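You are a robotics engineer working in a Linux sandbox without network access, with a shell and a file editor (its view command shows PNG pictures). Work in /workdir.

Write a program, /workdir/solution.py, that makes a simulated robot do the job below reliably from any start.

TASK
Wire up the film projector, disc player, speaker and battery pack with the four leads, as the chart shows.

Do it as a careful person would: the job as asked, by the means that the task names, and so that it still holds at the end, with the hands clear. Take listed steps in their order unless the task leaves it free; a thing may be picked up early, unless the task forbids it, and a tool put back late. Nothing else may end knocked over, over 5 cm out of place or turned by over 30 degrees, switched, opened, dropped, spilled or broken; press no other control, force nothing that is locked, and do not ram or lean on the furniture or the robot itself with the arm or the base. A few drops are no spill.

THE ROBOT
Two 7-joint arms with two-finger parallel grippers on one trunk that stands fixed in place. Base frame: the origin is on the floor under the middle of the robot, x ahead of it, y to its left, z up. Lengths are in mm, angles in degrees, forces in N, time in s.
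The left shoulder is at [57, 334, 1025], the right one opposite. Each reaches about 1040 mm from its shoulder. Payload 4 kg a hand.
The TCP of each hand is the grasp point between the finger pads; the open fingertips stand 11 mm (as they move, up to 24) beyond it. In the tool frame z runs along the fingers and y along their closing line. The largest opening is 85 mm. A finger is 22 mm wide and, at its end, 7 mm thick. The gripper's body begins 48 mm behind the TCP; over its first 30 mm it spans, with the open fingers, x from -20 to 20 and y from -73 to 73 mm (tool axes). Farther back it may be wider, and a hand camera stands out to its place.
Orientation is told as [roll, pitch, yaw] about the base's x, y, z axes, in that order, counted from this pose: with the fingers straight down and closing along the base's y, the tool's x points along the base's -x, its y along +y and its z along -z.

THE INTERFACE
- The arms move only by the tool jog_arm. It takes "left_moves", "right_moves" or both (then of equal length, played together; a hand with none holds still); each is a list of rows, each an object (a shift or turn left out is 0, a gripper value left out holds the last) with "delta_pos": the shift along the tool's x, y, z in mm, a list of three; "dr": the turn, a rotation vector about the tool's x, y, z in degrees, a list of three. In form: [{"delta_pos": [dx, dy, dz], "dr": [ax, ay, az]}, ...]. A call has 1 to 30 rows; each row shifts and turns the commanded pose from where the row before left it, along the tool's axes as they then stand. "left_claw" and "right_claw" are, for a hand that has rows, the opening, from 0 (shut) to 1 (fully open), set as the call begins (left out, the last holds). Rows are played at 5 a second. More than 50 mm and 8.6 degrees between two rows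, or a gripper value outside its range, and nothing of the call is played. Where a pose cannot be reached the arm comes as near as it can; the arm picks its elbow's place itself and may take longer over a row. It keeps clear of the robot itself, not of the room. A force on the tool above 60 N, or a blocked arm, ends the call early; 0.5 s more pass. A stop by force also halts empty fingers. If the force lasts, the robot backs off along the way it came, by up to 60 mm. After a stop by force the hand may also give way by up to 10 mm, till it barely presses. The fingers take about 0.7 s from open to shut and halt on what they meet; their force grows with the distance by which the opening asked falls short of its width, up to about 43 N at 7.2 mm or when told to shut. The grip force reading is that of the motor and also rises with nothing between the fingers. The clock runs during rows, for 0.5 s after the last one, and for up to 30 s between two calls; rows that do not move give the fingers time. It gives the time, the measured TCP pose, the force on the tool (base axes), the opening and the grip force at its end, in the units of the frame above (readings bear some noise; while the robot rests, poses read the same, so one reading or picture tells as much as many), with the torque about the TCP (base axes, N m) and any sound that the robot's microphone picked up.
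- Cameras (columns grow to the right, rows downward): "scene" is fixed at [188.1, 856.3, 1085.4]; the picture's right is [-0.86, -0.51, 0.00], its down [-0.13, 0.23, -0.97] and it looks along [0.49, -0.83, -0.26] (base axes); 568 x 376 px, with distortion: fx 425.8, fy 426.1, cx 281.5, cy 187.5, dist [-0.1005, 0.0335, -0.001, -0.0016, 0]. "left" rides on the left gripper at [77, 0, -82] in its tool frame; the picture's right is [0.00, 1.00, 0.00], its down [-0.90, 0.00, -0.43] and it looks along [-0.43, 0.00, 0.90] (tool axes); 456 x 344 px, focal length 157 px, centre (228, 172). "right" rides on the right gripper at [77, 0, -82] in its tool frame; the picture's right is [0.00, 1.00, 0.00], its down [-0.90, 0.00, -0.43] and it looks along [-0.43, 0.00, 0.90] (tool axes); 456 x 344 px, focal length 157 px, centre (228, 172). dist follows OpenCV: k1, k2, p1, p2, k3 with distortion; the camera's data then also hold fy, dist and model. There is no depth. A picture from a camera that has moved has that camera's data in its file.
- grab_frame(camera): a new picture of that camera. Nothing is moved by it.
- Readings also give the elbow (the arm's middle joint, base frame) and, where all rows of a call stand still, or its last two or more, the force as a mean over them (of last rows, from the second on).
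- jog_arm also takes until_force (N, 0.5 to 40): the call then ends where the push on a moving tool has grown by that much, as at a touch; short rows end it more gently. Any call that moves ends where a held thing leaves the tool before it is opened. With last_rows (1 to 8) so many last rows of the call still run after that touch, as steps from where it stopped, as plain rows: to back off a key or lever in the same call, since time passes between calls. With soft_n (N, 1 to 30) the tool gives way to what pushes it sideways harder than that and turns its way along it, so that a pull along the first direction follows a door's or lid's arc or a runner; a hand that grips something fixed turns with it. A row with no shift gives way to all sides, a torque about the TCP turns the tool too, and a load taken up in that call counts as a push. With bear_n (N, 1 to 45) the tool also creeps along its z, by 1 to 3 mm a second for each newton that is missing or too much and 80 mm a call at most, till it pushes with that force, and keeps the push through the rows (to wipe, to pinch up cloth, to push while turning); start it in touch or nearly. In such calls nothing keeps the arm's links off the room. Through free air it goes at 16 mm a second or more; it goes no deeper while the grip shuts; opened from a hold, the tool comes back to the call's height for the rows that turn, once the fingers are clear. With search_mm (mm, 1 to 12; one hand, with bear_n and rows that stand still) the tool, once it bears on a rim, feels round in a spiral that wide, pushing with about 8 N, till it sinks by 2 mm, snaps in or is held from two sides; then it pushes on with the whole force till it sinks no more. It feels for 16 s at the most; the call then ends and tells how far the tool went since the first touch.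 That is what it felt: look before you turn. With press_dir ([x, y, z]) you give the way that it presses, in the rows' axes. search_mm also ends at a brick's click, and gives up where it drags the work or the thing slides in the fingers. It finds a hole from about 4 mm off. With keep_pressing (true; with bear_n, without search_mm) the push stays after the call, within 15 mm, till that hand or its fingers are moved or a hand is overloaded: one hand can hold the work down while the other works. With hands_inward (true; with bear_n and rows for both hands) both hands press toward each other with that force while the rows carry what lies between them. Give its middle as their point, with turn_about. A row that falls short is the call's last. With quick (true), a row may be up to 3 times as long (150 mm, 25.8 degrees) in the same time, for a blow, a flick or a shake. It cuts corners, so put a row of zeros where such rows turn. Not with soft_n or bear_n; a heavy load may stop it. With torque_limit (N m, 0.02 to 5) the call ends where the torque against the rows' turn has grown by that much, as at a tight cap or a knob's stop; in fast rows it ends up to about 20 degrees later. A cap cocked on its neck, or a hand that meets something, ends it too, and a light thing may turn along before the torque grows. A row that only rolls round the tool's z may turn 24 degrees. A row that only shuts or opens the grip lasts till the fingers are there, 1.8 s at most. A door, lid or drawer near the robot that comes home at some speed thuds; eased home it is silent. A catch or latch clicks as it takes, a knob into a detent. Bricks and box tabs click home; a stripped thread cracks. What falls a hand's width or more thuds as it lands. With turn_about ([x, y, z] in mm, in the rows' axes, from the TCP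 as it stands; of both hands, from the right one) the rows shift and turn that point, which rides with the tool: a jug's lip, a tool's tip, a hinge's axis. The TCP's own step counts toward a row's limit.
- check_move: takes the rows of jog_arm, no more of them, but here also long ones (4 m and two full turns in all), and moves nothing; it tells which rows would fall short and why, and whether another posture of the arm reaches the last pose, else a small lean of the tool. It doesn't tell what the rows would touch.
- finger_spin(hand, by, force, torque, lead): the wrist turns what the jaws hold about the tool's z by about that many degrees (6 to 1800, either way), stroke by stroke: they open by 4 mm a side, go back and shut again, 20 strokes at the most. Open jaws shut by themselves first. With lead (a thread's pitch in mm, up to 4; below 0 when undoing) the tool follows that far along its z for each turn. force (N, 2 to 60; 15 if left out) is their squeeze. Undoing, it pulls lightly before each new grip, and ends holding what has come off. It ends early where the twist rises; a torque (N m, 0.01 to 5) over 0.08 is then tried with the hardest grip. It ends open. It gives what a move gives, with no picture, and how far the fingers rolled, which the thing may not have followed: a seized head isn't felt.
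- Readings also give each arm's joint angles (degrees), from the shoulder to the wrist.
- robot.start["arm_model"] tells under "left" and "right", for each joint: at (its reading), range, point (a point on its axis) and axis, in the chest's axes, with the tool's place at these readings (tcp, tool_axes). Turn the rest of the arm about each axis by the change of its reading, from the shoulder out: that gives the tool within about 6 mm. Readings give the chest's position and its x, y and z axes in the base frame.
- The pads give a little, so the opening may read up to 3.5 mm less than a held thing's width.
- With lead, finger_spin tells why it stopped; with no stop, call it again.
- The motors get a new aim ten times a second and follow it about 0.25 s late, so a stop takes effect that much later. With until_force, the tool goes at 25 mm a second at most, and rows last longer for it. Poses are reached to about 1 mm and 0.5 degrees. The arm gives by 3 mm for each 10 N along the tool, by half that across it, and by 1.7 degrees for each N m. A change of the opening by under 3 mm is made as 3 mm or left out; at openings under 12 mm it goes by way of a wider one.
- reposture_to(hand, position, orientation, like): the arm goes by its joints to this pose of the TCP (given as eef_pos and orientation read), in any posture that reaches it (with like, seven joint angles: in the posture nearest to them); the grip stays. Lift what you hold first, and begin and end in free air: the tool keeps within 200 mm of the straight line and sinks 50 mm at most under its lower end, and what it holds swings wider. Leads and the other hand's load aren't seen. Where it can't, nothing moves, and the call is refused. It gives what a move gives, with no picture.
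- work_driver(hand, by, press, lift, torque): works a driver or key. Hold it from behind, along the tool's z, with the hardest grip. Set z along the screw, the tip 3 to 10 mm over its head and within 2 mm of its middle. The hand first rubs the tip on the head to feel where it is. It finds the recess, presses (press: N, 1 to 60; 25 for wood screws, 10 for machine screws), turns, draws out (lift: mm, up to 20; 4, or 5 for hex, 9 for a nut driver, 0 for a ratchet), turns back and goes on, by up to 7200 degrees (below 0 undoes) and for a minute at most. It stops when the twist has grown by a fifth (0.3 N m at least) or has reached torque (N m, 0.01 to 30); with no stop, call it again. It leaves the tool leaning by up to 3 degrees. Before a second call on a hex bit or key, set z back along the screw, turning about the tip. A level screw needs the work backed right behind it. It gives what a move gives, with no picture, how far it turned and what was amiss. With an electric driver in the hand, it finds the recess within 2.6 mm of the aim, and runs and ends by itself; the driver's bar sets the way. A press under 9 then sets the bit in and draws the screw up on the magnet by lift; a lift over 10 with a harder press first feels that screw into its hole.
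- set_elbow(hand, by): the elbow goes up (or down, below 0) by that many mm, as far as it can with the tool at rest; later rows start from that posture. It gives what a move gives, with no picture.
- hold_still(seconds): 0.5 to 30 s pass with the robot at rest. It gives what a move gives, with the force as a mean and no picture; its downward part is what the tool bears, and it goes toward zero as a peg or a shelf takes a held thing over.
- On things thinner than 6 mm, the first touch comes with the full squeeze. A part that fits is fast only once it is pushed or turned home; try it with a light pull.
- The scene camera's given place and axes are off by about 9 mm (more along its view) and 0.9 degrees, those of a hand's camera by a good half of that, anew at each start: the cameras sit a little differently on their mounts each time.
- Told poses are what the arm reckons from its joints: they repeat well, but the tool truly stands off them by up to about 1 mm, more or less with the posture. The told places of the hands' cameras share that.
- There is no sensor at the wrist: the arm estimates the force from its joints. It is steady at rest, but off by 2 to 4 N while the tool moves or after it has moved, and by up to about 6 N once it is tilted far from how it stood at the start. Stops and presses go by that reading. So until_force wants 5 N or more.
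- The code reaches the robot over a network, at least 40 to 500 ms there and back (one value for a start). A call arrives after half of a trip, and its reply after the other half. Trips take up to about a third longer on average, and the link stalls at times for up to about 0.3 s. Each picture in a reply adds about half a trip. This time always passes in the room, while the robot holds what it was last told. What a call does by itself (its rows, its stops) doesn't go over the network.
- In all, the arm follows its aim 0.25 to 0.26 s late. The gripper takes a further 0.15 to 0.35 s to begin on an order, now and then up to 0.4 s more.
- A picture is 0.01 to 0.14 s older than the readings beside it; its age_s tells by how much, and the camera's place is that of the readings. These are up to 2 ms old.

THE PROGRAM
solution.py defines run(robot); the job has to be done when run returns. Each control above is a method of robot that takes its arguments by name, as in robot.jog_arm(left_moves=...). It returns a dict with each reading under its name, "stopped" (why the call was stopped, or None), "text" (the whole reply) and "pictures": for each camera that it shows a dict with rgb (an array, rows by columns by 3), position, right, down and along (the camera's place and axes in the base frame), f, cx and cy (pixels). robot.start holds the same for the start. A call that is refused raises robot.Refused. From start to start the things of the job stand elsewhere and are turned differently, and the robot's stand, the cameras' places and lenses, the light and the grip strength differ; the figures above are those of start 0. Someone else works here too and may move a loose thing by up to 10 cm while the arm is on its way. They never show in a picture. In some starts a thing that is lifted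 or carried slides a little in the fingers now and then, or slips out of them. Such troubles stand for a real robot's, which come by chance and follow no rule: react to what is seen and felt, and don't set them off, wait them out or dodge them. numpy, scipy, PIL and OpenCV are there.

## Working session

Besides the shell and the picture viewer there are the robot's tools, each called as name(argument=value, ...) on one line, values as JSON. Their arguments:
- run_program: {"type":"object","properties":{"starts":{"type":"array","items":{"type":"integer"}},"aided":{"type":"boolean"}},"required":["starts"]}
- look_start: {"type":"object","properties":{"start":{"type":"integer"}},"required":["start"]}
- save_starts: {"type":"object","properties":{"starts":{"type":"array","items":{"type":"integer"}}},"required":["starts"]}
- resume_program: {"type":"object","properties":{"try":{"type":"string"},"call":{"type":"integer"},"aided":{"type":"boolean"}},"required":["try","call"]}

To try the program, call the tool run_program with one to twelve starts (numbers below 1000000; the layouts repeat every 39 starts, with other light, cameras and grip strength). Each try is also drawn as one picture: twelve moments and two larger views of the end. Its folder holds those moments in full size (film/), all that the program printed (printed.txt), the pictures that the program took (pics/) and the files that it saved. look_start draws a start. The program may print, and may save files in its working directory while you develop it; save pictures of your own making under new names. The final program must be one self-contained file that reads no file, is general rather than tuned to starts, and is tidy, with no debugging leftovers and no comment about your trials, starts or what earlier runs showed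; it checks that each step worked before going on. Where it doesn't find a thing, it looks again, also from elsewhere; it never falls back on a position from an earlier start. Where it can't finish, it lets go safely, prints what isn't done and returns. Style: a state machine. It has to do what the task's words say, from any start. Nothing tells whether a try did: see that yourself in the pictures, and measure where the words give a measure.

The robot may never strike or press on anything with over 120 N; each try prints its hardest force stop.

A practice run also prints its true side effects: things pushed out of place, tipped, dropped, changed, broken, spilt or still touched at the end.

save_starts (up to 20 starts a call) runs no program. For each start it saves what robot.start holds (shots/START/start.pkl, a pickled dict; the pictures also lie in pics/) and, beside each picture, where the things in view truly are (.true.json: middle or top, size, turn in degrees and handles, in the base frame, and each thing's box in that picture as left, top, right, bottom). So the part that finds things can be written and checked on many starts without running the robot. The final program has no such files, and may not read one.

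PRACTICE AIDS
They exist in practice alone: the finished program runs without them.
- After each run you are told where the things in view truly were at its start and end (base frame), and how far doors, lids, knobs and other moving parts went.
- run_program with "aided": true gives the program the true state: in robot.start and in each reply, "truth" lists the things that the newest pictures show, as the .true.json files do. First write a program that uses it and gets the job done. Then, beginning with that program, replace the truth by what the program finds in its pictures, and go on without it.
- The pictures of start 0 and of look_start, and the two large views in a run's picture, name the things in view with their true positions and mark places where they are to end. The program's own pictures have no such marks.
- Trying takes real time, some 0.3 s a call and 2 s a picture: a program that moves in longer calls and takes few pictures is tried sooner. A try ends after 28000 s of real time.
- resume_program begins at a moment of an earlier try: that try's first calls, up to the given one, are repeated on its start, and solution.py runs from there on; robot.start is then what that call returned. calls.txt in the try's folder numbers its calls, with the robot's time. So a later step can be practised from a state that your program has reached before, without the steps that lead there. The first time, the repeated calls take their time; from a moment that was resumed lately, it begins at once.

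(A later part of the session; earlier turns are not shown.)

View /workdir/tmp/m.png

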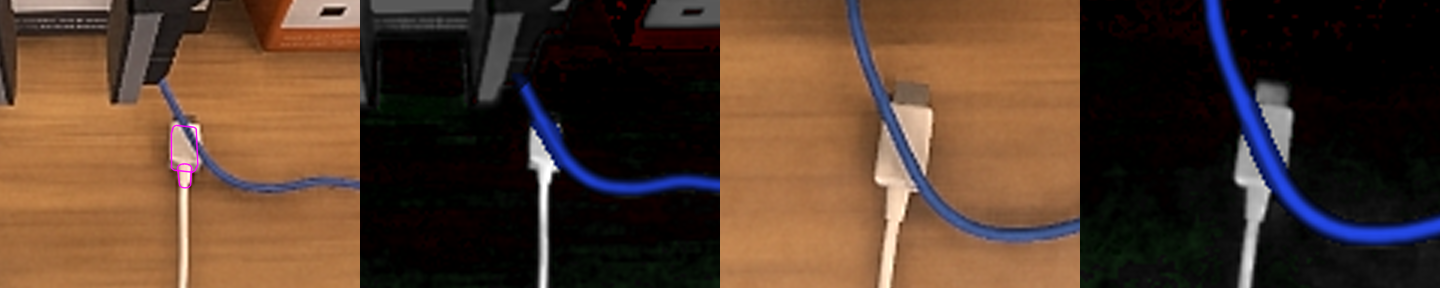

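```bash
cd /workdir && wc -l src/*.py dev.py && cat src/01_head.py src/02_view.py src/03_devices.py
```

```text
  236 src/01_head.py
   59 src/02_view.py
  182 src/03_devices.py
  238 src/04_plugs.py
  143 src/05_arm.py
  112 src/06_grasp.py
  515 src/07_job.py
   79 dev.py
 1564 total
"""Wires up the film projector, disc player, speaker and battery pack as the chart shows.

The program is a state machine (see Job). It finds the devices, calibrates both hand cameras
on their sockets, and then takes one plug after the other from the table to its socket.
Lengths are in mm, angles in degrees and forces in N, all in the base frame unless told otherwise.
"""
import collections
import enum
import functools
import itertools
from dataclasses import dataclass, replace

import cv2
import numpy as np
from scipy.optimize import least_squares
from scipy.spatial.transform import Rotation

# ---------------------------------------------------------------------------------------------
# The things of the job
# ---------------------------------------------------------------------------------------------

TABLE_GUESS = 740.0          # usual height of a table; each hand measures the true one
TABLE_RGB = (165, 115, 60)
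SOCKET_HEIGHT = 36.0         # of a socket's middle over the table
STRIP_HALF = 12.0            # half height of the light strip that bears the sockets
STRIP_INSET = 5.5            # from the strip's ends to the device's sides
DEVICE_DEPTH = 160.0
SLEEVE = 11.0                # length of the sleeve between a plug's body and its cord
CORD = 4.6                   # thickness of a cord


@dataclass(frozen=True)
class PlugKind:
    """A plug. Its origin is the middle of its body's front, and its x runs towards its pin."""
    name: str
    colour: str
    width: float
    height: float
    length: float
    pin: float
    hole: tuple
    is_round: bool


USB_C = PlugKind("USB-C", "white", 13, 9, 26, 7, (9.3, 3.4), False)
USB_A = PlugKind("USB-A", "white", 17, 10, 26, 10, (13.0, 5.4), False)
HDMI = PlugKind("HDMI", "blue", 21, 12, 27, 9, (14.8, 5.3), False)
BARREL = PlugKind("barrel", "red", 12, 12, 27, 10, (6.1, 6.1), True)
JACK = PlugKind("jack", "green", 11, 11, 27, 14, (4.0, 4.0), True)
KINDS = (USB_C, USB_A, HDMI, BARREL, JACK)
LEAD_RGB = {"white": (250, 230, 185), "blue": (50, 77, 120), "red": (178, 50, 34), "green": (60, 120, 54)}


@dataclass(frozen=True)
class DeviceKind:
    """A device. Its origin is on the table under the middle of its face, and its x runs into it."""
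    name: str
    width: float
    height: float
    body_rgb: tuple
    strip_rgb: tuple
    sockets: tuple           # each: label, distance to the left of the middle, plug kind


BATTERY = DeviceKind("battery pack", 130, 95, (195, 90, 35), (190, 185, 178),
                     (("5 V", 33, USB_A), ("19 V", -33, BARREL)))
PROJECTOR = DeviceKind("film projector", 260, 95, (228, 224, 216), (182, 180, 174),
                       (("19 V IN", 95, BARREL), ("VIDEO IN", 32, HDMI), ("MIC", -32, JACK),
                        ("SOUND OUT", -95, JACK)))
PLAYER = DeviceKind("disc player", 190, 68, (62, 58, 58), (215, 210, 202),
                    (("5 V IN", 45, USB_C), ("VIDEO OUT", -45, HDMI)))
SPEAKER = DeviceKind("speaker", 120, 170, (108, 106, 106), (220, 215, 205), (("SOUND IN", 0, JACK),))
DEVICES = (BATTERY, PROJECTOR, PLAYER, SPEAKER)


@dataclass(frozen=True)
class Socket:
    device: DeviceKind
    label: str
    offset: float
    kind: PlugKind

    @property
    def place(self):
        """Its middle, in the device's frame."""
        return 0.0, self.offset, SOCKET_HEIGHT

    def __str__(self):
        return f"{self.label} of the {self.device.name}"


SOCKETS = [Socket(device, *entry) for device in DEVICES for entry in device.sockets]


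def socket_of(device, label):
    return next(socket for socket in SOCKETS if (socket.device, socket.label) == (device, label))


CHART = {                    # MIC stays empty
    "white": (socket_of(PLAYER, "5 V IN"), socket_of(BATTERY, "5 V")),
    "blue": (socket_of(PLAYER, "VIDEO OUT"), socket_of(PROJECTOR, "VIDEO IN")),
    "red": (socket_of(BATTERY, "19 V"), socket_of(PROJECTOR, "19 V IN")),
    "green": (socket_of(PROJECTOR, "SOUND OUT"), socket_of(SPEAKER, "SOUND IN")),
}

# ---------------------------------------------------------------------------------------------
# Geometry
# ---------------------------------------------------------------------------------------------

FINGERS_DOWN = np.diag([-1.0, 1.0, -1.0])
UP = np.array([0.0, 0.0, 1.0])


def euler(roll, pitch, yaw):
    return Rotation.from_euler("xyz", (roll, pitch, yaw), degrees=True).as_matrix()


def wrap(angle):
    return (angle + 180.0) % 360.0 - 180.0


def grid(*axes):
    """All combinations of the values on the axes, one to a row."""
    return np.stack(np.meshgrid(*axes, indexing="ij"), -1).reshape(-1, len(axes)).astype(float)


def span(low, high, step):
    return np.linspace(low, high, max(2, int(np.ceil((high - low) / step)) + 1))


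@dataclass(frozen=True)
class Pose:
    """A place and axes (the columns of a matrix)."""
    origin: np.ndarray
    axes: np.ndarray

    def __matmul__(self, other):
        return Pose(self.outer(other.origin), self.axes @ other.axes)

    def inverse(self):
        return Pose(-self.origin @ self.axes, self.axes.T)

    def outer(self, points):
        return self.origin + np.asarray(points, float) @ self.axes.T

    def inner(self, points):
        return (np.asarray(points, float) - self.origin) @ self.axes

    def moved(self, x=0.0, y=0.0, z=0.0):
        """Shifted along its own axes."""
        return Pose(self.outer((x, y, z)), self.axes)

    def plus(self, shift):
        """Shifted along the base's axes."""
        return Pose(self.origin + shift, self.axes)

    def turn_to(self, other):
        """The rotation vector, in its own axes, that turns it like the other."""
        return Rotation.from_matrix(self.axes.T @ other.axes).as_rotvec(degrees=True)

    def turned(self, turn):
        """Turned by a rotation vector in its own axes."""
        return Pose(self.origin, self.axes @ Rotation.from_rotvec(turn, degrees=True).as_matrix())

    @property
    def yaw(self):
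        return np.degrees(np.arctan2(-self.axes[0, 1], self.axes[1, 1]))

    @property
    def pitch(self):
        return -np.degrees(np.arcsin(self.axes[2, 0]))


def level_pose(x, y, z, yaw=0.0, pitch=0.0):
    return Pose(np.array([x, y, z], float), euler(0, pitch, yaw))


def hand_pose(x, y, z, yaw=0.0, lean=0.0, roll=0.0):
    """A hand with the fingers down, or leaning so that they point ahead by that angle."""
    return Pose(np.array([x, y, z], float), euler(roll, -lean, yaw) @ FINGERS_DOWN)


def hand_place(hand):
    """The x, y, z, yaw, lean and roll of a hand."""
    roll, pitch, yaw = Rotation.from_matrix(hand.axes @ FINGERS_DOWN).as_euler("xyz", degrees=True)
    return np.array([*hand.origin, yaw, -pitch, roll])


def box_distance(points, low, high):
    """Distance of points from a box along the axes; below zero inside it."""
    out = np.maximum(np.subtract(low, points), np.subtract(points, high))
    return np.linalg.norm(np.maximum(out, 0), axis=-1) + np.minimum(out.max(-1), 0)


# ---------------------------------------------------------------------------------------------
# The gripper's shape, in the tool frame
# ---------------------------------------------------------------------------------------------

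FULL_OPENING = 85.0
FINGER_HALF = 11.0
FINGER_THICKNESS = 7.0


def finger_reach(opening):
    """How far the fingertips stand beyond the TCP; they swing on links as they shut."""
    return np.sqrt(57.2 ** 2 - (opening / 2 - 5) ** 2) - 32.8


def finger_solids(opening):
    """Corner points of convex solids that hold the fingers, their links and the palm."""
    tip, half = finger_reach(opening), opening / 2
    solids = [grid((-20, 20), (-40, 40), (-78, -46))]
    for side in (-1, 1):
        solids.append(np.vstack([grid((-FINGER_HALF, FINGER_HALF), (side * half, side * (half + thickness)), (z,))
                                 for z, thickness in ((tip, FINGER_THICKNESS + 0.5), (tip - 18, 14), (tip - 42, 14))]))
        solids.append(np.vstack([grid((-14, 14), (side * (half + 1), side * (half + 30)), (tip - 40,)),
                                 grid((-20, 20), (side * 6, side * 73), (-70,))]))
    return solids


@functools.cache
def hand_points(opening):
    """Points all over the hand, with its camera, its cable box and the wrist."""
    parts = []
    for solid in finger_solids(opening):
        parts += [solid] + [np.linspace(a, b, 7)[1:-1] for a, b in itertools.combinations(solid, 2)]
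    around = np.radians(np.arange(0, 360, 20))
    for z in span(-240, -78, 15):
        radius = 38 if z > -150 else 46
        parts.append(np.stack([radius * np.cos(around), radius * np.sin(around), np.full_like(around, z)], 1))
    parts.append(grid((-58,), span(-20, 20, 10), span(-120, -83, 10)))
    parts.append(grid((66, 97), (-18, 0, 18), (-115, -83)))
    parts.append(grid((76,), span(-48, 48, 16), (-170, -140)))
    return np.vstack(parts)


# ---------------------------------------------------------------------------------------------
# Pictures
# ---------------------------------------------------------------------------------------------


class View:
    """A hand camera's picture. mount holds the camera's shift and turn from its told pose."""
    NEAREST = 10.0

    def __init__(self, picture, hand, opening, mount=None):
        self.rgb = picture["rgb"].astype(np.float32)
        self.focal, self.centre = picture["f"], np.array([picture["cx"], picture["cy"]])
        u, _, vt = np.linalg.svd(np.stack([picture[key] for key in ("right", "down", "along")], 1))
        self.told = Pose(np.array(picture["position"], float), u @ vt)
        self.hand, self.calibrated = hand, mount is not None
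        self.camera = self.mounted(mount) if self.calibrated else self.told
        fingers = [hand.outer(solid) for solid in finger_solids(opening)]
        self.clear = 1.0 - self.covered(fingers, margin=0 if self.calibrated else 10)

    def mounted(self, mount):
        return self.told.moved(*mount[:3]).turned(mount[3:])

    def project(self, points, camera=None):
        seen = (camera or self.camera).inner(points)
        return self.centre + self.focal * seen[..., :2] / np.maximum(seen[..., 2:], 1e-3)

    def pixel_size(self, point):
        return self.camera.inner(point)[2] / self.focal

    def on_plane(self, pixels, plane):
        """Where the pixels' rays meet the plane x = 0 of a pose."""
        rays = np.concatenate([(pixels - self.centre) / self.focal, np.ones(pixels.shape[:-1] + (1,))], -1)
        rays = rays @ self.camera.axes.T @ plane.axes
        eye = plane.inner(self.camera.origin)
        return eye - rays * (eye[0] / rays[..., :1])

    def sample(self, image, points):
        """The image's values at a two-dimensional array of points; zero outside the picture."""
        pixels = np.clip(self.project(points), -9, 9999).astype(np.float32)
        return cv2.remap(image, pixels[..., 0], pixels[..., 1], cv2.INTER_LINEAR)

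    def covered(self, solids, margin):
        """The pixels that these convex solids cover, widened by a margin."""
        mask = np.zeros(self.rgb.shape[:2], np.uint8)
        for corners in solids:
            depth = self.camera.inner(corners)[:, 2] - self.NEAREST
            cuts = [a + (b - a) * p / (p - q) for a, p in zip(corners, depth) if p > 0
                    for b, q in zip(corners[depth < 0], depth[depth < 0])]
            if depth.max() > 0:
                pixels = self.project(np.vstack([corners[depth > 0], *cuts]))
                cv2.fillConvexPoly(mask, cv2.convexHull(np.round(16 * pixels).astype(np.int32)), 1, shift=4)
        return cv2.dilate(mask, np.ones((2 * margin + 1,) * 2, np.uint8)).astype(np.float32)


def face_points(face, lefts, heights):
    """Points on a device's face, as rows of heights and columns of distances to the left."""
    return face.outer(grid((0,), heights, lefts)[:, (0, 2, 1)].reshape(len(heights), len(lefts), 3))


# ---------------------------------------------------------------------------------------------
# Finding the devices and their sockets
# ---------------------------------------------------------------------------------------------


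def face_pattern(device):
    """Points on a device's face and on the table before it, with the log of their colours."""
    end = device.width / 2 - STRIP_INSET
    along = span(-end + 3, end - 3, device.width / 11)
    beside = SOCKET_HEIGHT + np.array([-7, 7])
    body = [6, 20, 52, 62] + ([75, 87] if device.height > 90 else [])
    parts = [(grid((0,), along, beside), device.strip_rgb),
             (grid((0,), (-end + 3, end - 3), (30, 34, 38, 42)), device.strip_rgb),
             (grid((0,), (-end - 3, end + 3), span(26, 46, 3)), device.body_rgb),
             (grid((0,), along, body), device.body_rgb),
             (grid((-12,), along, (0,)), TABLE_RGB),
             (grid((0,), (-end - 12, end + 12), (2, 5)), TABLE_RGB)]
    colours = np.vstack([np.tile(np.log(np.add(rgb, 15.0)), (len(points), 1)) for points, rgb in parts])
    return np.vstack([points for points, _ in parts]), colours


def face_scores(view, device, places):
    """How well the picture correlates with the face at each place (rows of x, y, z, yaw)."""
    points, colours = face_pattern(device)
    image = np.dstack([np.log(view.rgb + 15.0), view.clear])
    scores = []
    for part in np.array_split(places, 1 + len(places) // 4000):
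        yaw = np.radians(part[:, 3:])
        world = np.stack([part[:, 0:1] + np.cos(yaw) * points[:, 0] - np.sin(yaw) * points[:, 1],
                          part[:, 1:2] + np.sin(yaw) * points[:, 0] + np.cos(yaw) * points[:, 1],
                          part[:, 2:3] + points[:, 2]], -1)
        got = view.sample(image, world)
        seen = (got[..., 3:] > 0.99).astype(np.float32)
        count = seen.sum(1, keepdims=True) + 1e-6
        found, wanted = (seen * (v - (seen * v).sum(1, keepdims=True) / count)
                         for v in (got[..., :3], colours[None].astype(np.float32)))
        power = [(v * v).sum((1, 2)) + 1e-6 for v in (found, wanted)]
        likeness = (found * wanted).sum((1, 2)) / np.sqrt(power[0] * power[1])
        contrast = np.minimum(1.0, 2.0 * np.sqrt(np.minimum(power[0] / power[1], power[1] / power[0])))
        before = got[:, points[:, 0] < 0]
        bare_wood = np.minimum(1.0, 1.5 * (before[..., 0] - before[..., 2] > 0.45).mean(1))
        scores.append(likeness * contrast * bare_wood * np.minimum(1.0, 2.2 * count.ravel() / len(points)))
    return np.concatenate(scores)


def search_face(view, device, places):
    """The best of the places, refined, with its score."""
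    scores = face_scores(view, device, places)
    best = places[scores.argmax()]
    for shift, turn in ((3.0, 2.0), (1.0, 0.7)):
        steps = np.arange(-4, 5)
        places = best + grid(shift * steps, shift * steps, (0,), turn * steps)
        scores = face_scores(view, device, places)
        best = places[scores.argmax()]
    return level_pose(*best), scores.max()


class HoleMap:
    """How much like a socket's dark hole the face looks, up to a reach round the hole's place."""
    STEP = 0.25

    def __init__(self, view, face, offset, kind, reach, border):
        self.middle = np.array([offset, SOCKET_HEIGHT])
        self.slack = int(reach / self.STEP)
        self.likeness = np.zeros((2 * self.slack + 1,) * 2, np.float32)
        size = view.pixel_size(face.outer((0, *self.middle)))
        if not 0 < size < 0.6 * min(kind.hole):
            return
        half = np.array(kind.hole) / 2
        extent = np.round((half + border) / self.STEP).astype(int)
        across, up = np.meshgrid(*(self.STEP * np.arange(-n, n + 1) for n in extent))
        hole = np.hypot(across, up) < half[0] if kind.is_round else (abs(across) < half[0]) & (abs(up) < half[1])
        hole = cv2.GaussianBlur(hole.astype(np.float32), (0, 0), 0.7 * size / self.STEP)
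        points = face_points(face, *(m + self.STEP * np.arange(-n, n + 1)
                                     for m, n in zip(self.middle, extent + self.slack)))
        patch = view.sample(view.rgb.mean(2), points)
        inside, around, clear = (cv2.matchTemplate(image, weight / weight.sum(), cv2.TM_CCORR) for image, weight in
                                 ((patch, hole ** 3), (patch, (1 - hole) ** 3), (view.sample(view.clear, points), hole)))
        self.likeness = cv2.matchTemplate(patch, 1 - hole, cv2.TM_CCOEFF_NORMED)
        self.likeness[(inside > 0.75 * around) | (around < 20) | (clear < 0.9)] = 0

    def cells(self, spots):
        return np.round((spots - self.middle) / self.STEP).astype(int) + self.slack

    def merit(self, spots):
        """The best likeness near each of these spots on the face, from 0 (no hole) to 1."""
        near = cv2.GaussianBlur(cv2.dilate(self.likeness, np.ones((13, 13), np.uint8)), (0, 0), 2)
        column, row = np.clip(self.cells(spots) + 1, 0, len(near) + 1).T
        return np.clip((np.pad(near, 1)[row, column] - 0.6) / 0.4, 0, 1)

    def peak(self, spot):
        """The middle of the hole that shows near that spot, or None."""
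        cells = np.moveaxis(np.indices(self.likeness.shape)[::-1], 0, -1)
        near = self.likeness * (np.linalg.norm(cells - self.cells(spot), axis=-1) * self.STEP < 3.0)
        best = cells.reshape(-1, 2)[near.argmax()]
        if near.max() < 0.8 or abs(best - self.slack).max() > self.slack - 3:
            return None
        weight = np.clip(self.likeness - near.max() + 0.04, 0, None)
        weight *= np.linalg.norm(cells - best, axis=-1) * self.STEP < 1.5
        return self.middle + self.STEP * (np.tensordot(weight, cells, 2) / weight.sum() - self.slack)


def find_holes(view, sockets, face, reach, border=4.0):
    """Those of a face's sockets that show as holes, with the face up to reach off: the pixel of each."""
    maps = [HoleMap(view, face, socket.offset, socket.kind, reach + 3, border) for socket in sockets]
    errors = grid(span(-reach, reach, 4), span(-reach, reach, 1.5), span(-reach / 2, reach / 2, 1.5), (-6, -3, 0, 3, 6))
    turn = np.radians(errors[:, 3])
    spots = []
    for socket in sockets:
        points = errors[:, :3] + socket.offset * np.stack([-np.sin(turn), np.cos(turn), 0 * turn], 1) + SOCKET_HEIGHT * UP
        spots.append(view.on_plane(view.project(face.outer(points)), face)[:, 1:])
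    merit = sum(holes.merit(places) for holes, places in zip(maps, spots))
    best = np.argmax(merit - 0.05 * np.linalg.norm(errors / (reach, reach, reach, 10), axis=1))
    peaks = {socket: holes.peak(places[best]) for socket, holes, places in zip(sockets, maps, spots)}
    return {socket: view.project(face.outer((0, *peak))) for socket, peak in peaks.items() if peak is not None}


def find_strip_edge(view, device, face):
    """Pixels along the lower edge of the strip."""
    step = 0.25
    lefts = span(-device.width / 2 + 12, device.width / 2 - 12, 3.0)
    heights = SOCKET_HEIGHT - STRIP_HALF + step * np.arange(-20, 21)
    points = face_points(face, lefts, heights)
    contrast = np.subtract(device.strip_rgb, device.body_rgb).astype(np.float32)
    profile = view.sample(view.rgb @ (contrast / np.linalg.norm(contrast)), points)
    slope = np.gradient(cv2.GaussianBlur(profile, (1, 9), 2), axis=0)
    peak = slope.max(0)
    usable = (view.sample(view.clear, points).min(0) > 0.99) & (peak > 0)
    usable &= abs(slope.argmax(0) - 20) < 15
    if usable.sum() < 8:
        return np.zeros((0, 2))
    usable &= peak > 0.4 * np.median(peak[usable])
    weight = np.clip(slope - 0.6 * peak, 0, None)[:, usable]
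    weight[abs(np.arange(41)[:, None] - slope.argmax(0)[usable]) > 8] = 0
    edge = (weight * heights[:, None]).sum(0) / weight.sum(0)
    return view.project(face.outer(np.stack([0 * edge, lefts[usable], edge], 1)))


def refine_face(view, device, sockets, face, reach, border=4.0):
    """Fits a face's place to its empty sockets and its yaw to its strip. Gives it and the sockets seen."""
    holes = find_holes(view, sockets, face, reach, border) if sockets else {}
    firmness = (0.01, 0.01, 10.0 if view.calibrated else 0.1, (6 / reach) ** 2, 0.7)
    for use_edge in (False, True, True):
        edge = find_strip_edge(view, device, face) if use_edge else np.zeros((0, 2))
        start = np.array([*face.origin, face.yaw, 0.0])

        def misfit(p):
            pose = level_pose(*p[:4])
            off_line = view.on_plane(edge, pose)[:, 2] - (SOCKET_HEIGHT - STRIP_HALF + p[4])
            off_hole = [2.0 * (view.project(pose.outer(socket.place)) - pixel) for socket, pixel in holes.items()]
            return np.concatenate([off_line, *off_hole, (p - start) * firmness])

        face = level_pose(*least_squares(misfit, start, loss="cauchy" if use_edge else "linear", f_scale=0.6).x[:4])
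    return face, [socket for socket, pixel in holes.items()
                  if np.linalg.norm(view.project(face.outer(socket.place)) - pixel) < 1.5]


def calibrate(sightings, faces):
    """Solves for a camera's mount, the table's height and the faces from holes seen in several views.

    Each sighting is a view, a socket and its pixel. Also gives the likely error of the mount.
    """
    devices = list({socket.device: None for _, socket, _ in sightings})
    start = np.concatenate([np.zeros(6), [TABLE_GUESS]] + [[*faces[d].origin[:2], faces[d].yaw] for d in devices])
    doubt = np.array([30.0] * 3 + [3.0] * 3 + [100.0] + [300.0, 300.0, 20.0] * len(devices))

    def poses(p):
        return {d: level_pose(p[7 + 3 * i], p[8 + 3 * i], p[6], p[9 + 3 * i]) for i, d in enumerate(devices)}

    def misfit(p):
        placed = poses(p)
        cameras = {view: view.mounted(p[:6]) for view in {sighting[0] for sighting in sightings}}
        errors = [view.project(placed[socket.device].outer(socket.place), cameras[view]) - pixel
                  for view, socket, pixel in sightings]
        return np.concatenate(errors + [(p - start) / doubt])

    fit = least_squares(misfit, start, loss="soft_l1", f_scale=0.3)
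    scatter = max(0.15, 1.5 * np.median(abs(fit.fun[:2 * len(sightings)])))
    error = scatter * np.sqrt(np.diag(np.linalg.inv(fit.jac.T @ fit.jac))[:3].sum())
    return fit.x[:6], fit.x[6], poses(fit.x), error
```

```bash
cd /workdir && cat src/04_plugs.py src/05_arm.py
```

```text
# ---------------------------------------------------------------------------------------------
# Finding the plugs
# ---------------------------------------------------------------------------------------------


@dataclass(frozen=True)
class Plug:
    kind: PlugKind
    pose: Pose
    score: float = 1.0

    @property
    def middle(self):
        return self.pose.outer((-self.kind.length / 2, 0, 0))

    def holds(self, point):
        """Whether the point is on or next to it, seen from above."""
        x, y, _ = self.pose.inner(point)
        return -self.kind.length - SLEEVE - 6 < x < self.kind.pin and abs(y) < 9

    def is_like(self, other):
        return self.kind is other.kind and np.linalg.norm(self.middle - other.middle) < 25 and \
            abs(wrap(self.pose.yaw - other.pose.yaw)) < 45

    def solids(self):
        """Corner points of its body and of its sleeve."""
        return [self.pose.outer(points) for points in plug_solids(self.kind)]

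    def pin_solid(self):
        across, up = np.array(self.kind.hole) / 2
        return self.pose.outer(grid((0, self.kind.pin), (-across, across), (-up, up)))

    def cord_solid(self):
        """The space in which its cord may run on."""
        end = -self.kind.length - SLEEVE
        return self.pose.outer(np.vstack([grid((end,), (-4, 4), (0,)), grid((end - 20,), (-16, 16), (-5, 5))]))


@functools.cache
def plug_solids(kind):
    def ring(x, across, up, rounding):
        angles = np.radians(np.arange(11.25, 360, 22.5))
        y, z = np.cos(angles), np.sin(angles)
        return np.stack([np.full_like(y, x), np.sign(y) * (across - rounding) + rounding * y,
                         np.sign(z) * (up - rounding) + rounding * z], 1)

    across, up = kind.width / 2, kind.height / 2
    rounding = up if kind.is_round else 2.0
    body = [ring(x, across, up, rounding) for x in (-1, 1 - kind.length)]
    body += [ring(x, across - 1, up - 1, rounding - 1) for x in (0, -kind.length)]
    sleeve = [ring(-kind.length, 3.7, 3.7, 3.7), ring(-kind.length - SLEEVE, 2.8, 2.8, 2.8)]
    return np.vstack(body), np.vstack(sleeve)


class LeadView:
    """A view told apart by colour: shares[colour] is the share of each pixel that this lead covers."""

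    def __init__(self, view, table, hidden, front):
        self.view, self.table = view, table
        self.open = view.clear * (1.0 - view.covered(hidden, margin=1))
        around = grid(front + span(-190, -10, 5), view.camera.origin[1] + span(-150, 150, 5), (table,))[None]
        wood = view.sample(view.rgb, around)[view.sample(self.open, around) > 0.99]
        wood = np.median(wood if len(wood) > 50 else view.rgb[:120].reshape(-1, 3), axis=0)
        self.shares = self._unmix(cv2.GaussianBlur(view.rgb, (0, 0), 0.6) * (TABLE_RGB / wood))

    @staticmethod
    def _unmix(rgb):
        """Explains each pixel as a mix of the table's colour and of one lead's, in any light."""
        shares, errors = {}, {}
        for colour, lead in LEAD_RGB.items():
            basis = np.array([TABLE_RGB, lead], float)
            parts = rgb @ np.linalg.pinv(basis)
            parts[..., 0] = np.maximum(parts[..., 0], -0.25 * parts[..., 1])
            errors[colour] = np.linalg.norm(rgb - parts @ basis, axis=-1)
            shares[colour] = np.clip(parts[..., 1] / np.maximum(parts.sum(-1), 0.25), 0, 1)
            if colour == "white":
                shares[colour] *= np.clip(parts.sum(-1) / 0.4, 0, 1)
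        rivals = {"white": ("red", "green"), "blue": ("red", "green"),
                  "red": ("white", "blue", "green"), "green": ("white", "blue", "red")}
        for colour, others in rivals.items():
            shares[colour] *= errors[colour] <= np.min([errors[other] for other in others], axis=0) + 2.0
        # White is a mix of blue and the table's colour, too: only the core of a blue thing tells them apart.
        near = {colour: cv2.dilate((shares[colour] > 0.62).astype(np.uint8), np.ones((5, 5), np.uint8))
                for colour in ("blue", "red", "green")}
        shares["white"] *= 1 - np.max(list(near.values()), axis=0)
        shares["blue"] *= near["blue"]
        return {colour: share.astype(np.float32) for colour, share in shares.items()}

    def others(self, colour):
        return np.max([share for other, share in self.shares.items() if other != colour], axis=0)

    def clutter(self, apart_from=None):
        """Pictures of all that lies on the table, and of what is thicker than a cord."""
        taken = (np.max(list(self.shares.values()), axis=0) * self.open > 0.5).astype(np.float32)
        if apart_from:
            taken *= 1 - self.view.covered(apart_from.solids() + [apart_from.pin_solid()], 1)
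        size = self.view.pixel_size(apart_from.middle) if apart_from else 1.0
        disc = cv2.getStructuringElement(cv2.MORPH_ELLIPSE, (2 * int(1.0 * CORD / size) + 1,) * 2)
        return taken, cv2.morphologyEx(taken, cv2.MORPH_OPEN, disc)

    def follow_cord(self, plug, length):
        """Poses every few mm along a plug's cord, each with how surely it shows there (0 to 1)."""
        step, turns = 5.0, np.arange(-30, 31, 3)
        own, others = self.shares[plug.kind.colour] * self.open, self.others(plug.kind.colour)
        pose = level_pose(*plug.pose.outer((-plug.kind.length - SLEEVE, 0, 0))[:2], self.table + CORD / 2, plug.pose.yaw)
        trail = []
        for _ in range(int(length / step)):
            ways = [pose.turned((0, 0, turn)) for turn in turns]
            fan = np.array([way.outer(grid((-step, -2 * step), (-1.2, 0, 1.2), (0,))) for way in ways])
            shows = self.view.sample(own, fan).mean(1)
            best = np.argmax(shows - 0.002 * abs(turns))
            hidden = np.maximum(self.view.sample(others, fan), 1 - self.view.sample(self.open, fan))[best].max()
            pose = ways[best].moved(-step)
            trail.append((pose, max(min(1.0, shows[best] / 0.5), 0.7 * hidden)))
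        return trail

    def cord_ends(self, kind, xs, ys):
        """Likely poses of such plugs on the table, the best first, within these evenly spaced ranges."""
        step = xs[1] - xs[0]
        points = grid(xs, ys, (self.table + kind.height / 2,)).reshape(len(xs), len(ys), 3)
        top = self.view.sample(self.shares[kind.colour] * self.open, points)
        axis = step * np.arange(-int(44 / step), int(44 / step) + 1)
        cells = grid(axis, axis, (0,)).reshape(len(axis), len(axis), 3)
        half, end, yaws, scores = kind.width / 2, kind.length / 2, np.arange(0, 360, 15), []
        for yaw in yaws:
            x, y, _ = np.moveaxis(cells @ euler(0, 0, yaw), -1, 0)
            zones = ((abs(x) < end - 2) & (abs(y) < half - 1),
                     (abs(x + end + 12) < 8) & (abs(y) < 2.5),
                     (abs(x - end - 18) < 7) & (abs(y) < half + 2),
                     (abs(x) < end + 8) & (abs(abs(y) - half - 9) < 3))
            body, cord, ahead, beside = (cv2.filter2D(top, -1, (zone / zone.sum()).astype(np.float32),
                                                      borderType=cv2.BORDER_CONSTANT) for zone in zones)
            scores.append(body * (0.6 + 0.4 * cord) - 0.9 * ahead - 0.7 * beside)
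        best, yaws = np.max(scores, axis=0), yaws[np.argmax(scores, axis=0)]
        poses = []
        while len(poses) < 5 and best.max() > 0.4:
            cell = np.unravel_index(best.argmax(), best.shape)
            poses.append(level_pose(*points[cell], yaws[cell]).moved(end))
            best[np.linalg.norm(points - points[cell], axis=-1) < 14] = 0
        return poses


class Outline:
    """Compares the outline of a plug, near a given pose, with a view."""
    BLEED, BLUR = 0.45, 1.2      # pixels by which a colour spreads beyond its edge, and over which it fades

    def __init__(self, leads, plug, width=5):
        self.view, self.kind = leads.view, plug.kind
        doubtful = [plug.cord_solid()] + ([plug.pin_solid()] if plug.kind.colour == "white" else [])
        inside = self.view.covered(plug.solids(), 0)
        used = self.view.covered(plug.solids(), width) * leads.open
        self.seen = (inside * used).sum() / max(inside.sum(), 1)
        used *= (1 - self.view.covered(doubtful, 1) * (1 - inside)) * (leads.others(plug.kind.colour) < 0.4)
        self.pixels = np.argwhere(used > 0)[:, ::-1].astype(float)
        self.shares = leads.shares[plug.kind.colour][used > 0]
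        core = leads.shares[plug.kind.colour][inside * used > 0]
        self.shares = np.minimum(1.0, self.shares / max(0.7, np.median(core) if len(core) else 1.0))

    def drawn(self, pose):
        depth = np.inf
        for points in plug_solids(self.kind):
            corners = self.view.project(pose.outer(points))
            corners = corners[cv2.convexHull(corners.astype(np.float32), returnPoints=False).ravel()]
            edges = np.roll(corners, -1, axis=0) - corners
            normals = edges[:, ::-1] * (1, -1) / (np.linalg.norm(edges, axis=1, keepdims=True) + 1e-9)
            depth = np.minimum(depth, (self.pixels @ normals.T - (corners * normals).sum(1)).max(1))
        return 0.5 - 0.5 * np.tanh((depth - self.BLEED) / self.BLUR)

    def misfit(self, pose):
        return self.drawn(pose) - self.shares

    def overlap(self, pose):
        """From 0 to 1: how well the outline and the pixels of the lead's colour agree."""
        drawn = self.drawn(pose)
        return np.minimum(drawn, self.shares).sum() / (np.maximum(drawn, self.shares).sum() + 5.0)


def fit_plug(leads, plug, doubt=(10.0, 10.0, 30.0)):
    """Fits a level plug to a view. doubt: how far it may be off lengthwise, sideways and in yaw."""
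    middle, half = Pose(plug.middle, plug.pose.axes), plug.kind.length / 2

    def pose_for(change):
        return middle.moved(*change[:2]).turned((0, 0, change[2])).moved(half)

    change = np.zeros(3)
    for width in (6, 4):
        outline = Outline(leads, plug, width)
        if len(outline.pixels) < 30:
            return replace(plug, score=0.0)
        change = least_squares(lambda c: np.concatenate([outline.misfit(pose_for(c)), 0.5 * c / doubt]), change,
                               loss="soft_l1", f_scale=0.4, xtol=1e-3, ftol=1e-4, max_nfev=25).x
        plug = replace(plug, pose=pose_for(change))
    return replace(plug, score=outline.overlap(plug.pose) * min(1.0, 3 * outline.seen))


def distinct(plugs):
    """The plugs, the best first, without those that lie where a better one of their colour does."""
    kept = []
    for plug in sorted(plugs, key=lambda p: -p.score):
        if not any(other.kind.colour == plug.kind.colour and other.holds(plug.middle) for other in kept):
            kept.append(plug)
    return kept


def find_plugs(leads, kinds, xs, ys):
    """The plugs of these kinds that lie on the table within the ranges."""
    fits = [fit_plug(leads, Plug(kind, pose))
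            for kind in kinds for pose in leads.cord_ends(kind, xs, ys)]
    fits = [replace(plug, score=plug.score * (0.6 + 0.4 * np.mean([sure for _, sure in leads.follow_cord(plug, 20)])))
            for plug in fits if plug.score > 0.5]
    return distinct([plug for plug in fits if plug.score > 0.62])


class HoldPicture:
    """How the rear and the front of a held plug look to the hand's camera, to tell when it slides."""
    SLACK, FINE = 7, 4       # pixels that are searched, and steps to a pixel

    def __init__(self, leads, plug):
        view, kind = leads.view, plug.kind
        light = cv2.GaussianBlur(np.log(view.rgb.mean(2) + 20), (0, 0), 0.7)
        marks = ((np.sqrt(abs(cv2.Sobel(light, -1, 0, 1))), (-kind.length, 0, kind.height / 4), 7, 0.55),
                 (leads.shares[kind.colour], (0, 0, kind.height / 2), 4, 0.35))
        self.patches = []
        for image, point, rows, breadth in marks:
            across = np.linspace(-breadth, breadth, 21) * kind.width
            down = np.arange(-(rows + self.SLACK) * self.FINE, (rows + self.SLACK) * self.FINE + 1) / self.FINE
            pixels = (view.project(plug.pose.outer(point)) + grid(down, across)[:, ::-1]).astype(np.float32)
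            self.patches.append(cv2.remap(image, pixels.reshape(len(down), -1, 2), None, cv2.INTER_LINEAR))

    def slides(self, later):
        """By how many pixels the rear and the front have moved in a later picture."""
        slack, slides = self.SLACK * self.FINE, []
        for before, now in zip(self.patches, later.patches):
            likeness = cv2.matchTemplate(now, before[slack:-slack], cv2.TM_CCOEFF_NORMED).ravel()
            slides.append((likeness.argmax() - slack) / self.FINE if likeness.max() > 0.3 else self.SLACK)
        return np.array(slides)


# ---------------------------------------------------------------------------------------------
# Moving an arm
# ---------------------------------------------------------------------------------------------


class Arm:
    """One arm with its gripper and its camera."""
    ROWS_PER_CALL = 30
    TURN_PER_ROW = 7.0
    LEAST_YAW = -95.0        # of the left wrist, which turns far the other way; the right one mirrors it

    def __init__(self, robot, name):
        self.robot, self.name = robot, name
        self.side = 1 if name == "left" else -1
        self.reading = robot.start
        self.aim = self.pose             # the commanded pose, from which the next rows count
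        self.mount = None                # the camera's true place on the hand, once it is known
        self.table = TABLE_GUESS         # the table's height as this arm reckons it
        self.sounds = ""

    @property
    def pose(self):
        return Pose(np.array(self.reading[f"{self.name}_eef_pos"], float),
                    euler(*self.reading[f"{self.name}_orientation"]) @ FINGERS_DOWN)

    @property
    def force(self):
        return np.array(self.reading[f"{self.name}_contact_force"], float)

    @property
    def opening(self):
        return self.reading[f"{self.name}_grip_width"]

    def look(self):
        picture = self.robot.grab_frame(camera=self.name)["pictures"][self.name]
        return View(picture, self.pose, self.opening, self.mount)

    def line(self, start, goal, step, turn=TURN_PER_ROW):
        """Poses on the way from start to goal, turning the way that the wrist can."""
        first, last = hand_place(start), hand_place(goal)
        for place in (first, last):
            place[3] = self.side * ((self.side * place[3] - self.LEAST_YAW) % 360 + self.LEAST_YAW)
        way = last - first
        count = int(max(np.linalg.norm(way[:3]) / step, np.linalg.norm(way[3:]) / turn)) + 1
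        return [hand_pose(*first + way * k / count) for k in range(1, count)] + [goal]

    def route(self, goals, step, turn=TURN_PER_ROW):
        return [pose for a, b in itertools.pairwise([self.aim, *goals]) for pose in self.line(a, b, step, turn)]

    def _rows(self, poses):
        return [{"delta_pos": a.inner(b.origin).tolist(), "dr": a.turn_to(b).tolist()}
                for a, b in itertools.pairwise([self.aim, *poses])]

    def can_reach(self, goals):
        rows = self._rows(self.route(goals, step=200, turn=45))
        return "fall short" not in self.robot.check_move(**{f"{self.name}_moves": rows})["text"]

    def play(self, poses, opening=None, **options):
        """Goes through the poses, one to a row. Gives whether nothing stopped it."""
        if opening is not None:
            options[f"{self.name}_claw"] = float(np.clip(opening / FULL_OPENING, 0, 1))
        for first in range(0, len(poses), self.ROWS_PER_CALL):
            part = poses[first:first + self.ROWS_PER_CALL]
            self.reading = self.robot.jog_arm(**{f"{self.name}_moves": self._rows(part)}, **options)
            self.sounds += str(self.reading.get("heard", ""))
            self.aim = self.pose if self.reading["stopped"] else part[-1]
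            if self.reading["stopped"]:
                return False
        return True

    def move(self, *goals, step=40.0, opening=None, **options):
        """Goes through the goals in straight lines. Gives whether it got to the last."""
        self.play(self.route(goals, step), opening, **options)
        there = np.linalg.norm(self.pose.origin - goals[-1].origin) < 6 and \
            np.linalg.norm(self.pose.turn_to(goals[-1])) < 4
        if not there:
            self.aim = self.pose
        return there

    def settle(self, goal):
        """Takes out what the arm stands off a goal that it was just sent to."""
        for _ in range(2):
            error = goal.origin - self.pose.origin
            if 0.5 < abs(error).max() < 4:
                self.play([self.aim.plus(0.9 * error)])

    def set_opening(self, opening):
        self.play([self.aim] * 3, opening)


# ---------------------------------------------------------------------------------------------
# What is known of the table
# ---------------------------------------------------------------------------------------------


class Bench:
    """Where the devices stand and which sockets hold their plug."""

    def __init__(self):
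        self.faces = {}
        self.filled = set()

    @property
    def front(self):
        """The x of the foremost face."""
        return min(face.origin[0] for face in self.faces.values())

    def face(self, device, arm):
        """A device's pose, at the height at which this arm finds the table."""
        face = self.faces[device]
        return face.plus((arm.table - face.origin[2]) * UP)

    def seat(self, socket, arm):
        """The pose of a plug that is home in the socket."""
        return self.face(socket.device, arm).moved(*socket.place)

    def empty(self, device):
        return [socket for socket in SOCKETS if socket.device is device and socket not in self.filled]

    def boxes(self, with_plugs=True):
        """What stands on the table: each a pose and two corners."""
        boxes = []
        for device, face in self.faces.items():
            half = device.width / 2
            boxes.append((face, (0, -half, 0), (DEVICE_DEPTH, half, device.height)))
            boxes.append((face, (20, -half - 30, 0), (DEVICE_DEPTH, half + 30, 30)))       # its rails
        for socket in self.filled if with_plugs else ():
            half = np.array([socket.kind.width, socket.kind.height]) / 2
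            boxes.append((self.faces[socket.device].moved(*socket.place),
                          (-socket.kind.length - SLEEVE - 5, *-half), (0, *half)))
        return boxes

    def room(self, hand, opening):
        """How far a hand in this pose is from all that stands on the table."""
        points = hand.outer(hand_points(int(np.ceil(opening))))
        return min([box_distance(pose.inner(points), low, high).min() for pose, low, high in self.boxes()] + [999.0])

    def leads_in(self, view, arm, with_plugs=True):
        """The leads in a view, as far as they show against the table."""
        hidden = [pose.outer(grid(*zip(np.subtract(low, 2), np.add(high, 2)))) for pose, low, high in self.boxes(with_plugs)]
        return LeadView(view, arm.table, hidden, self.front)
```

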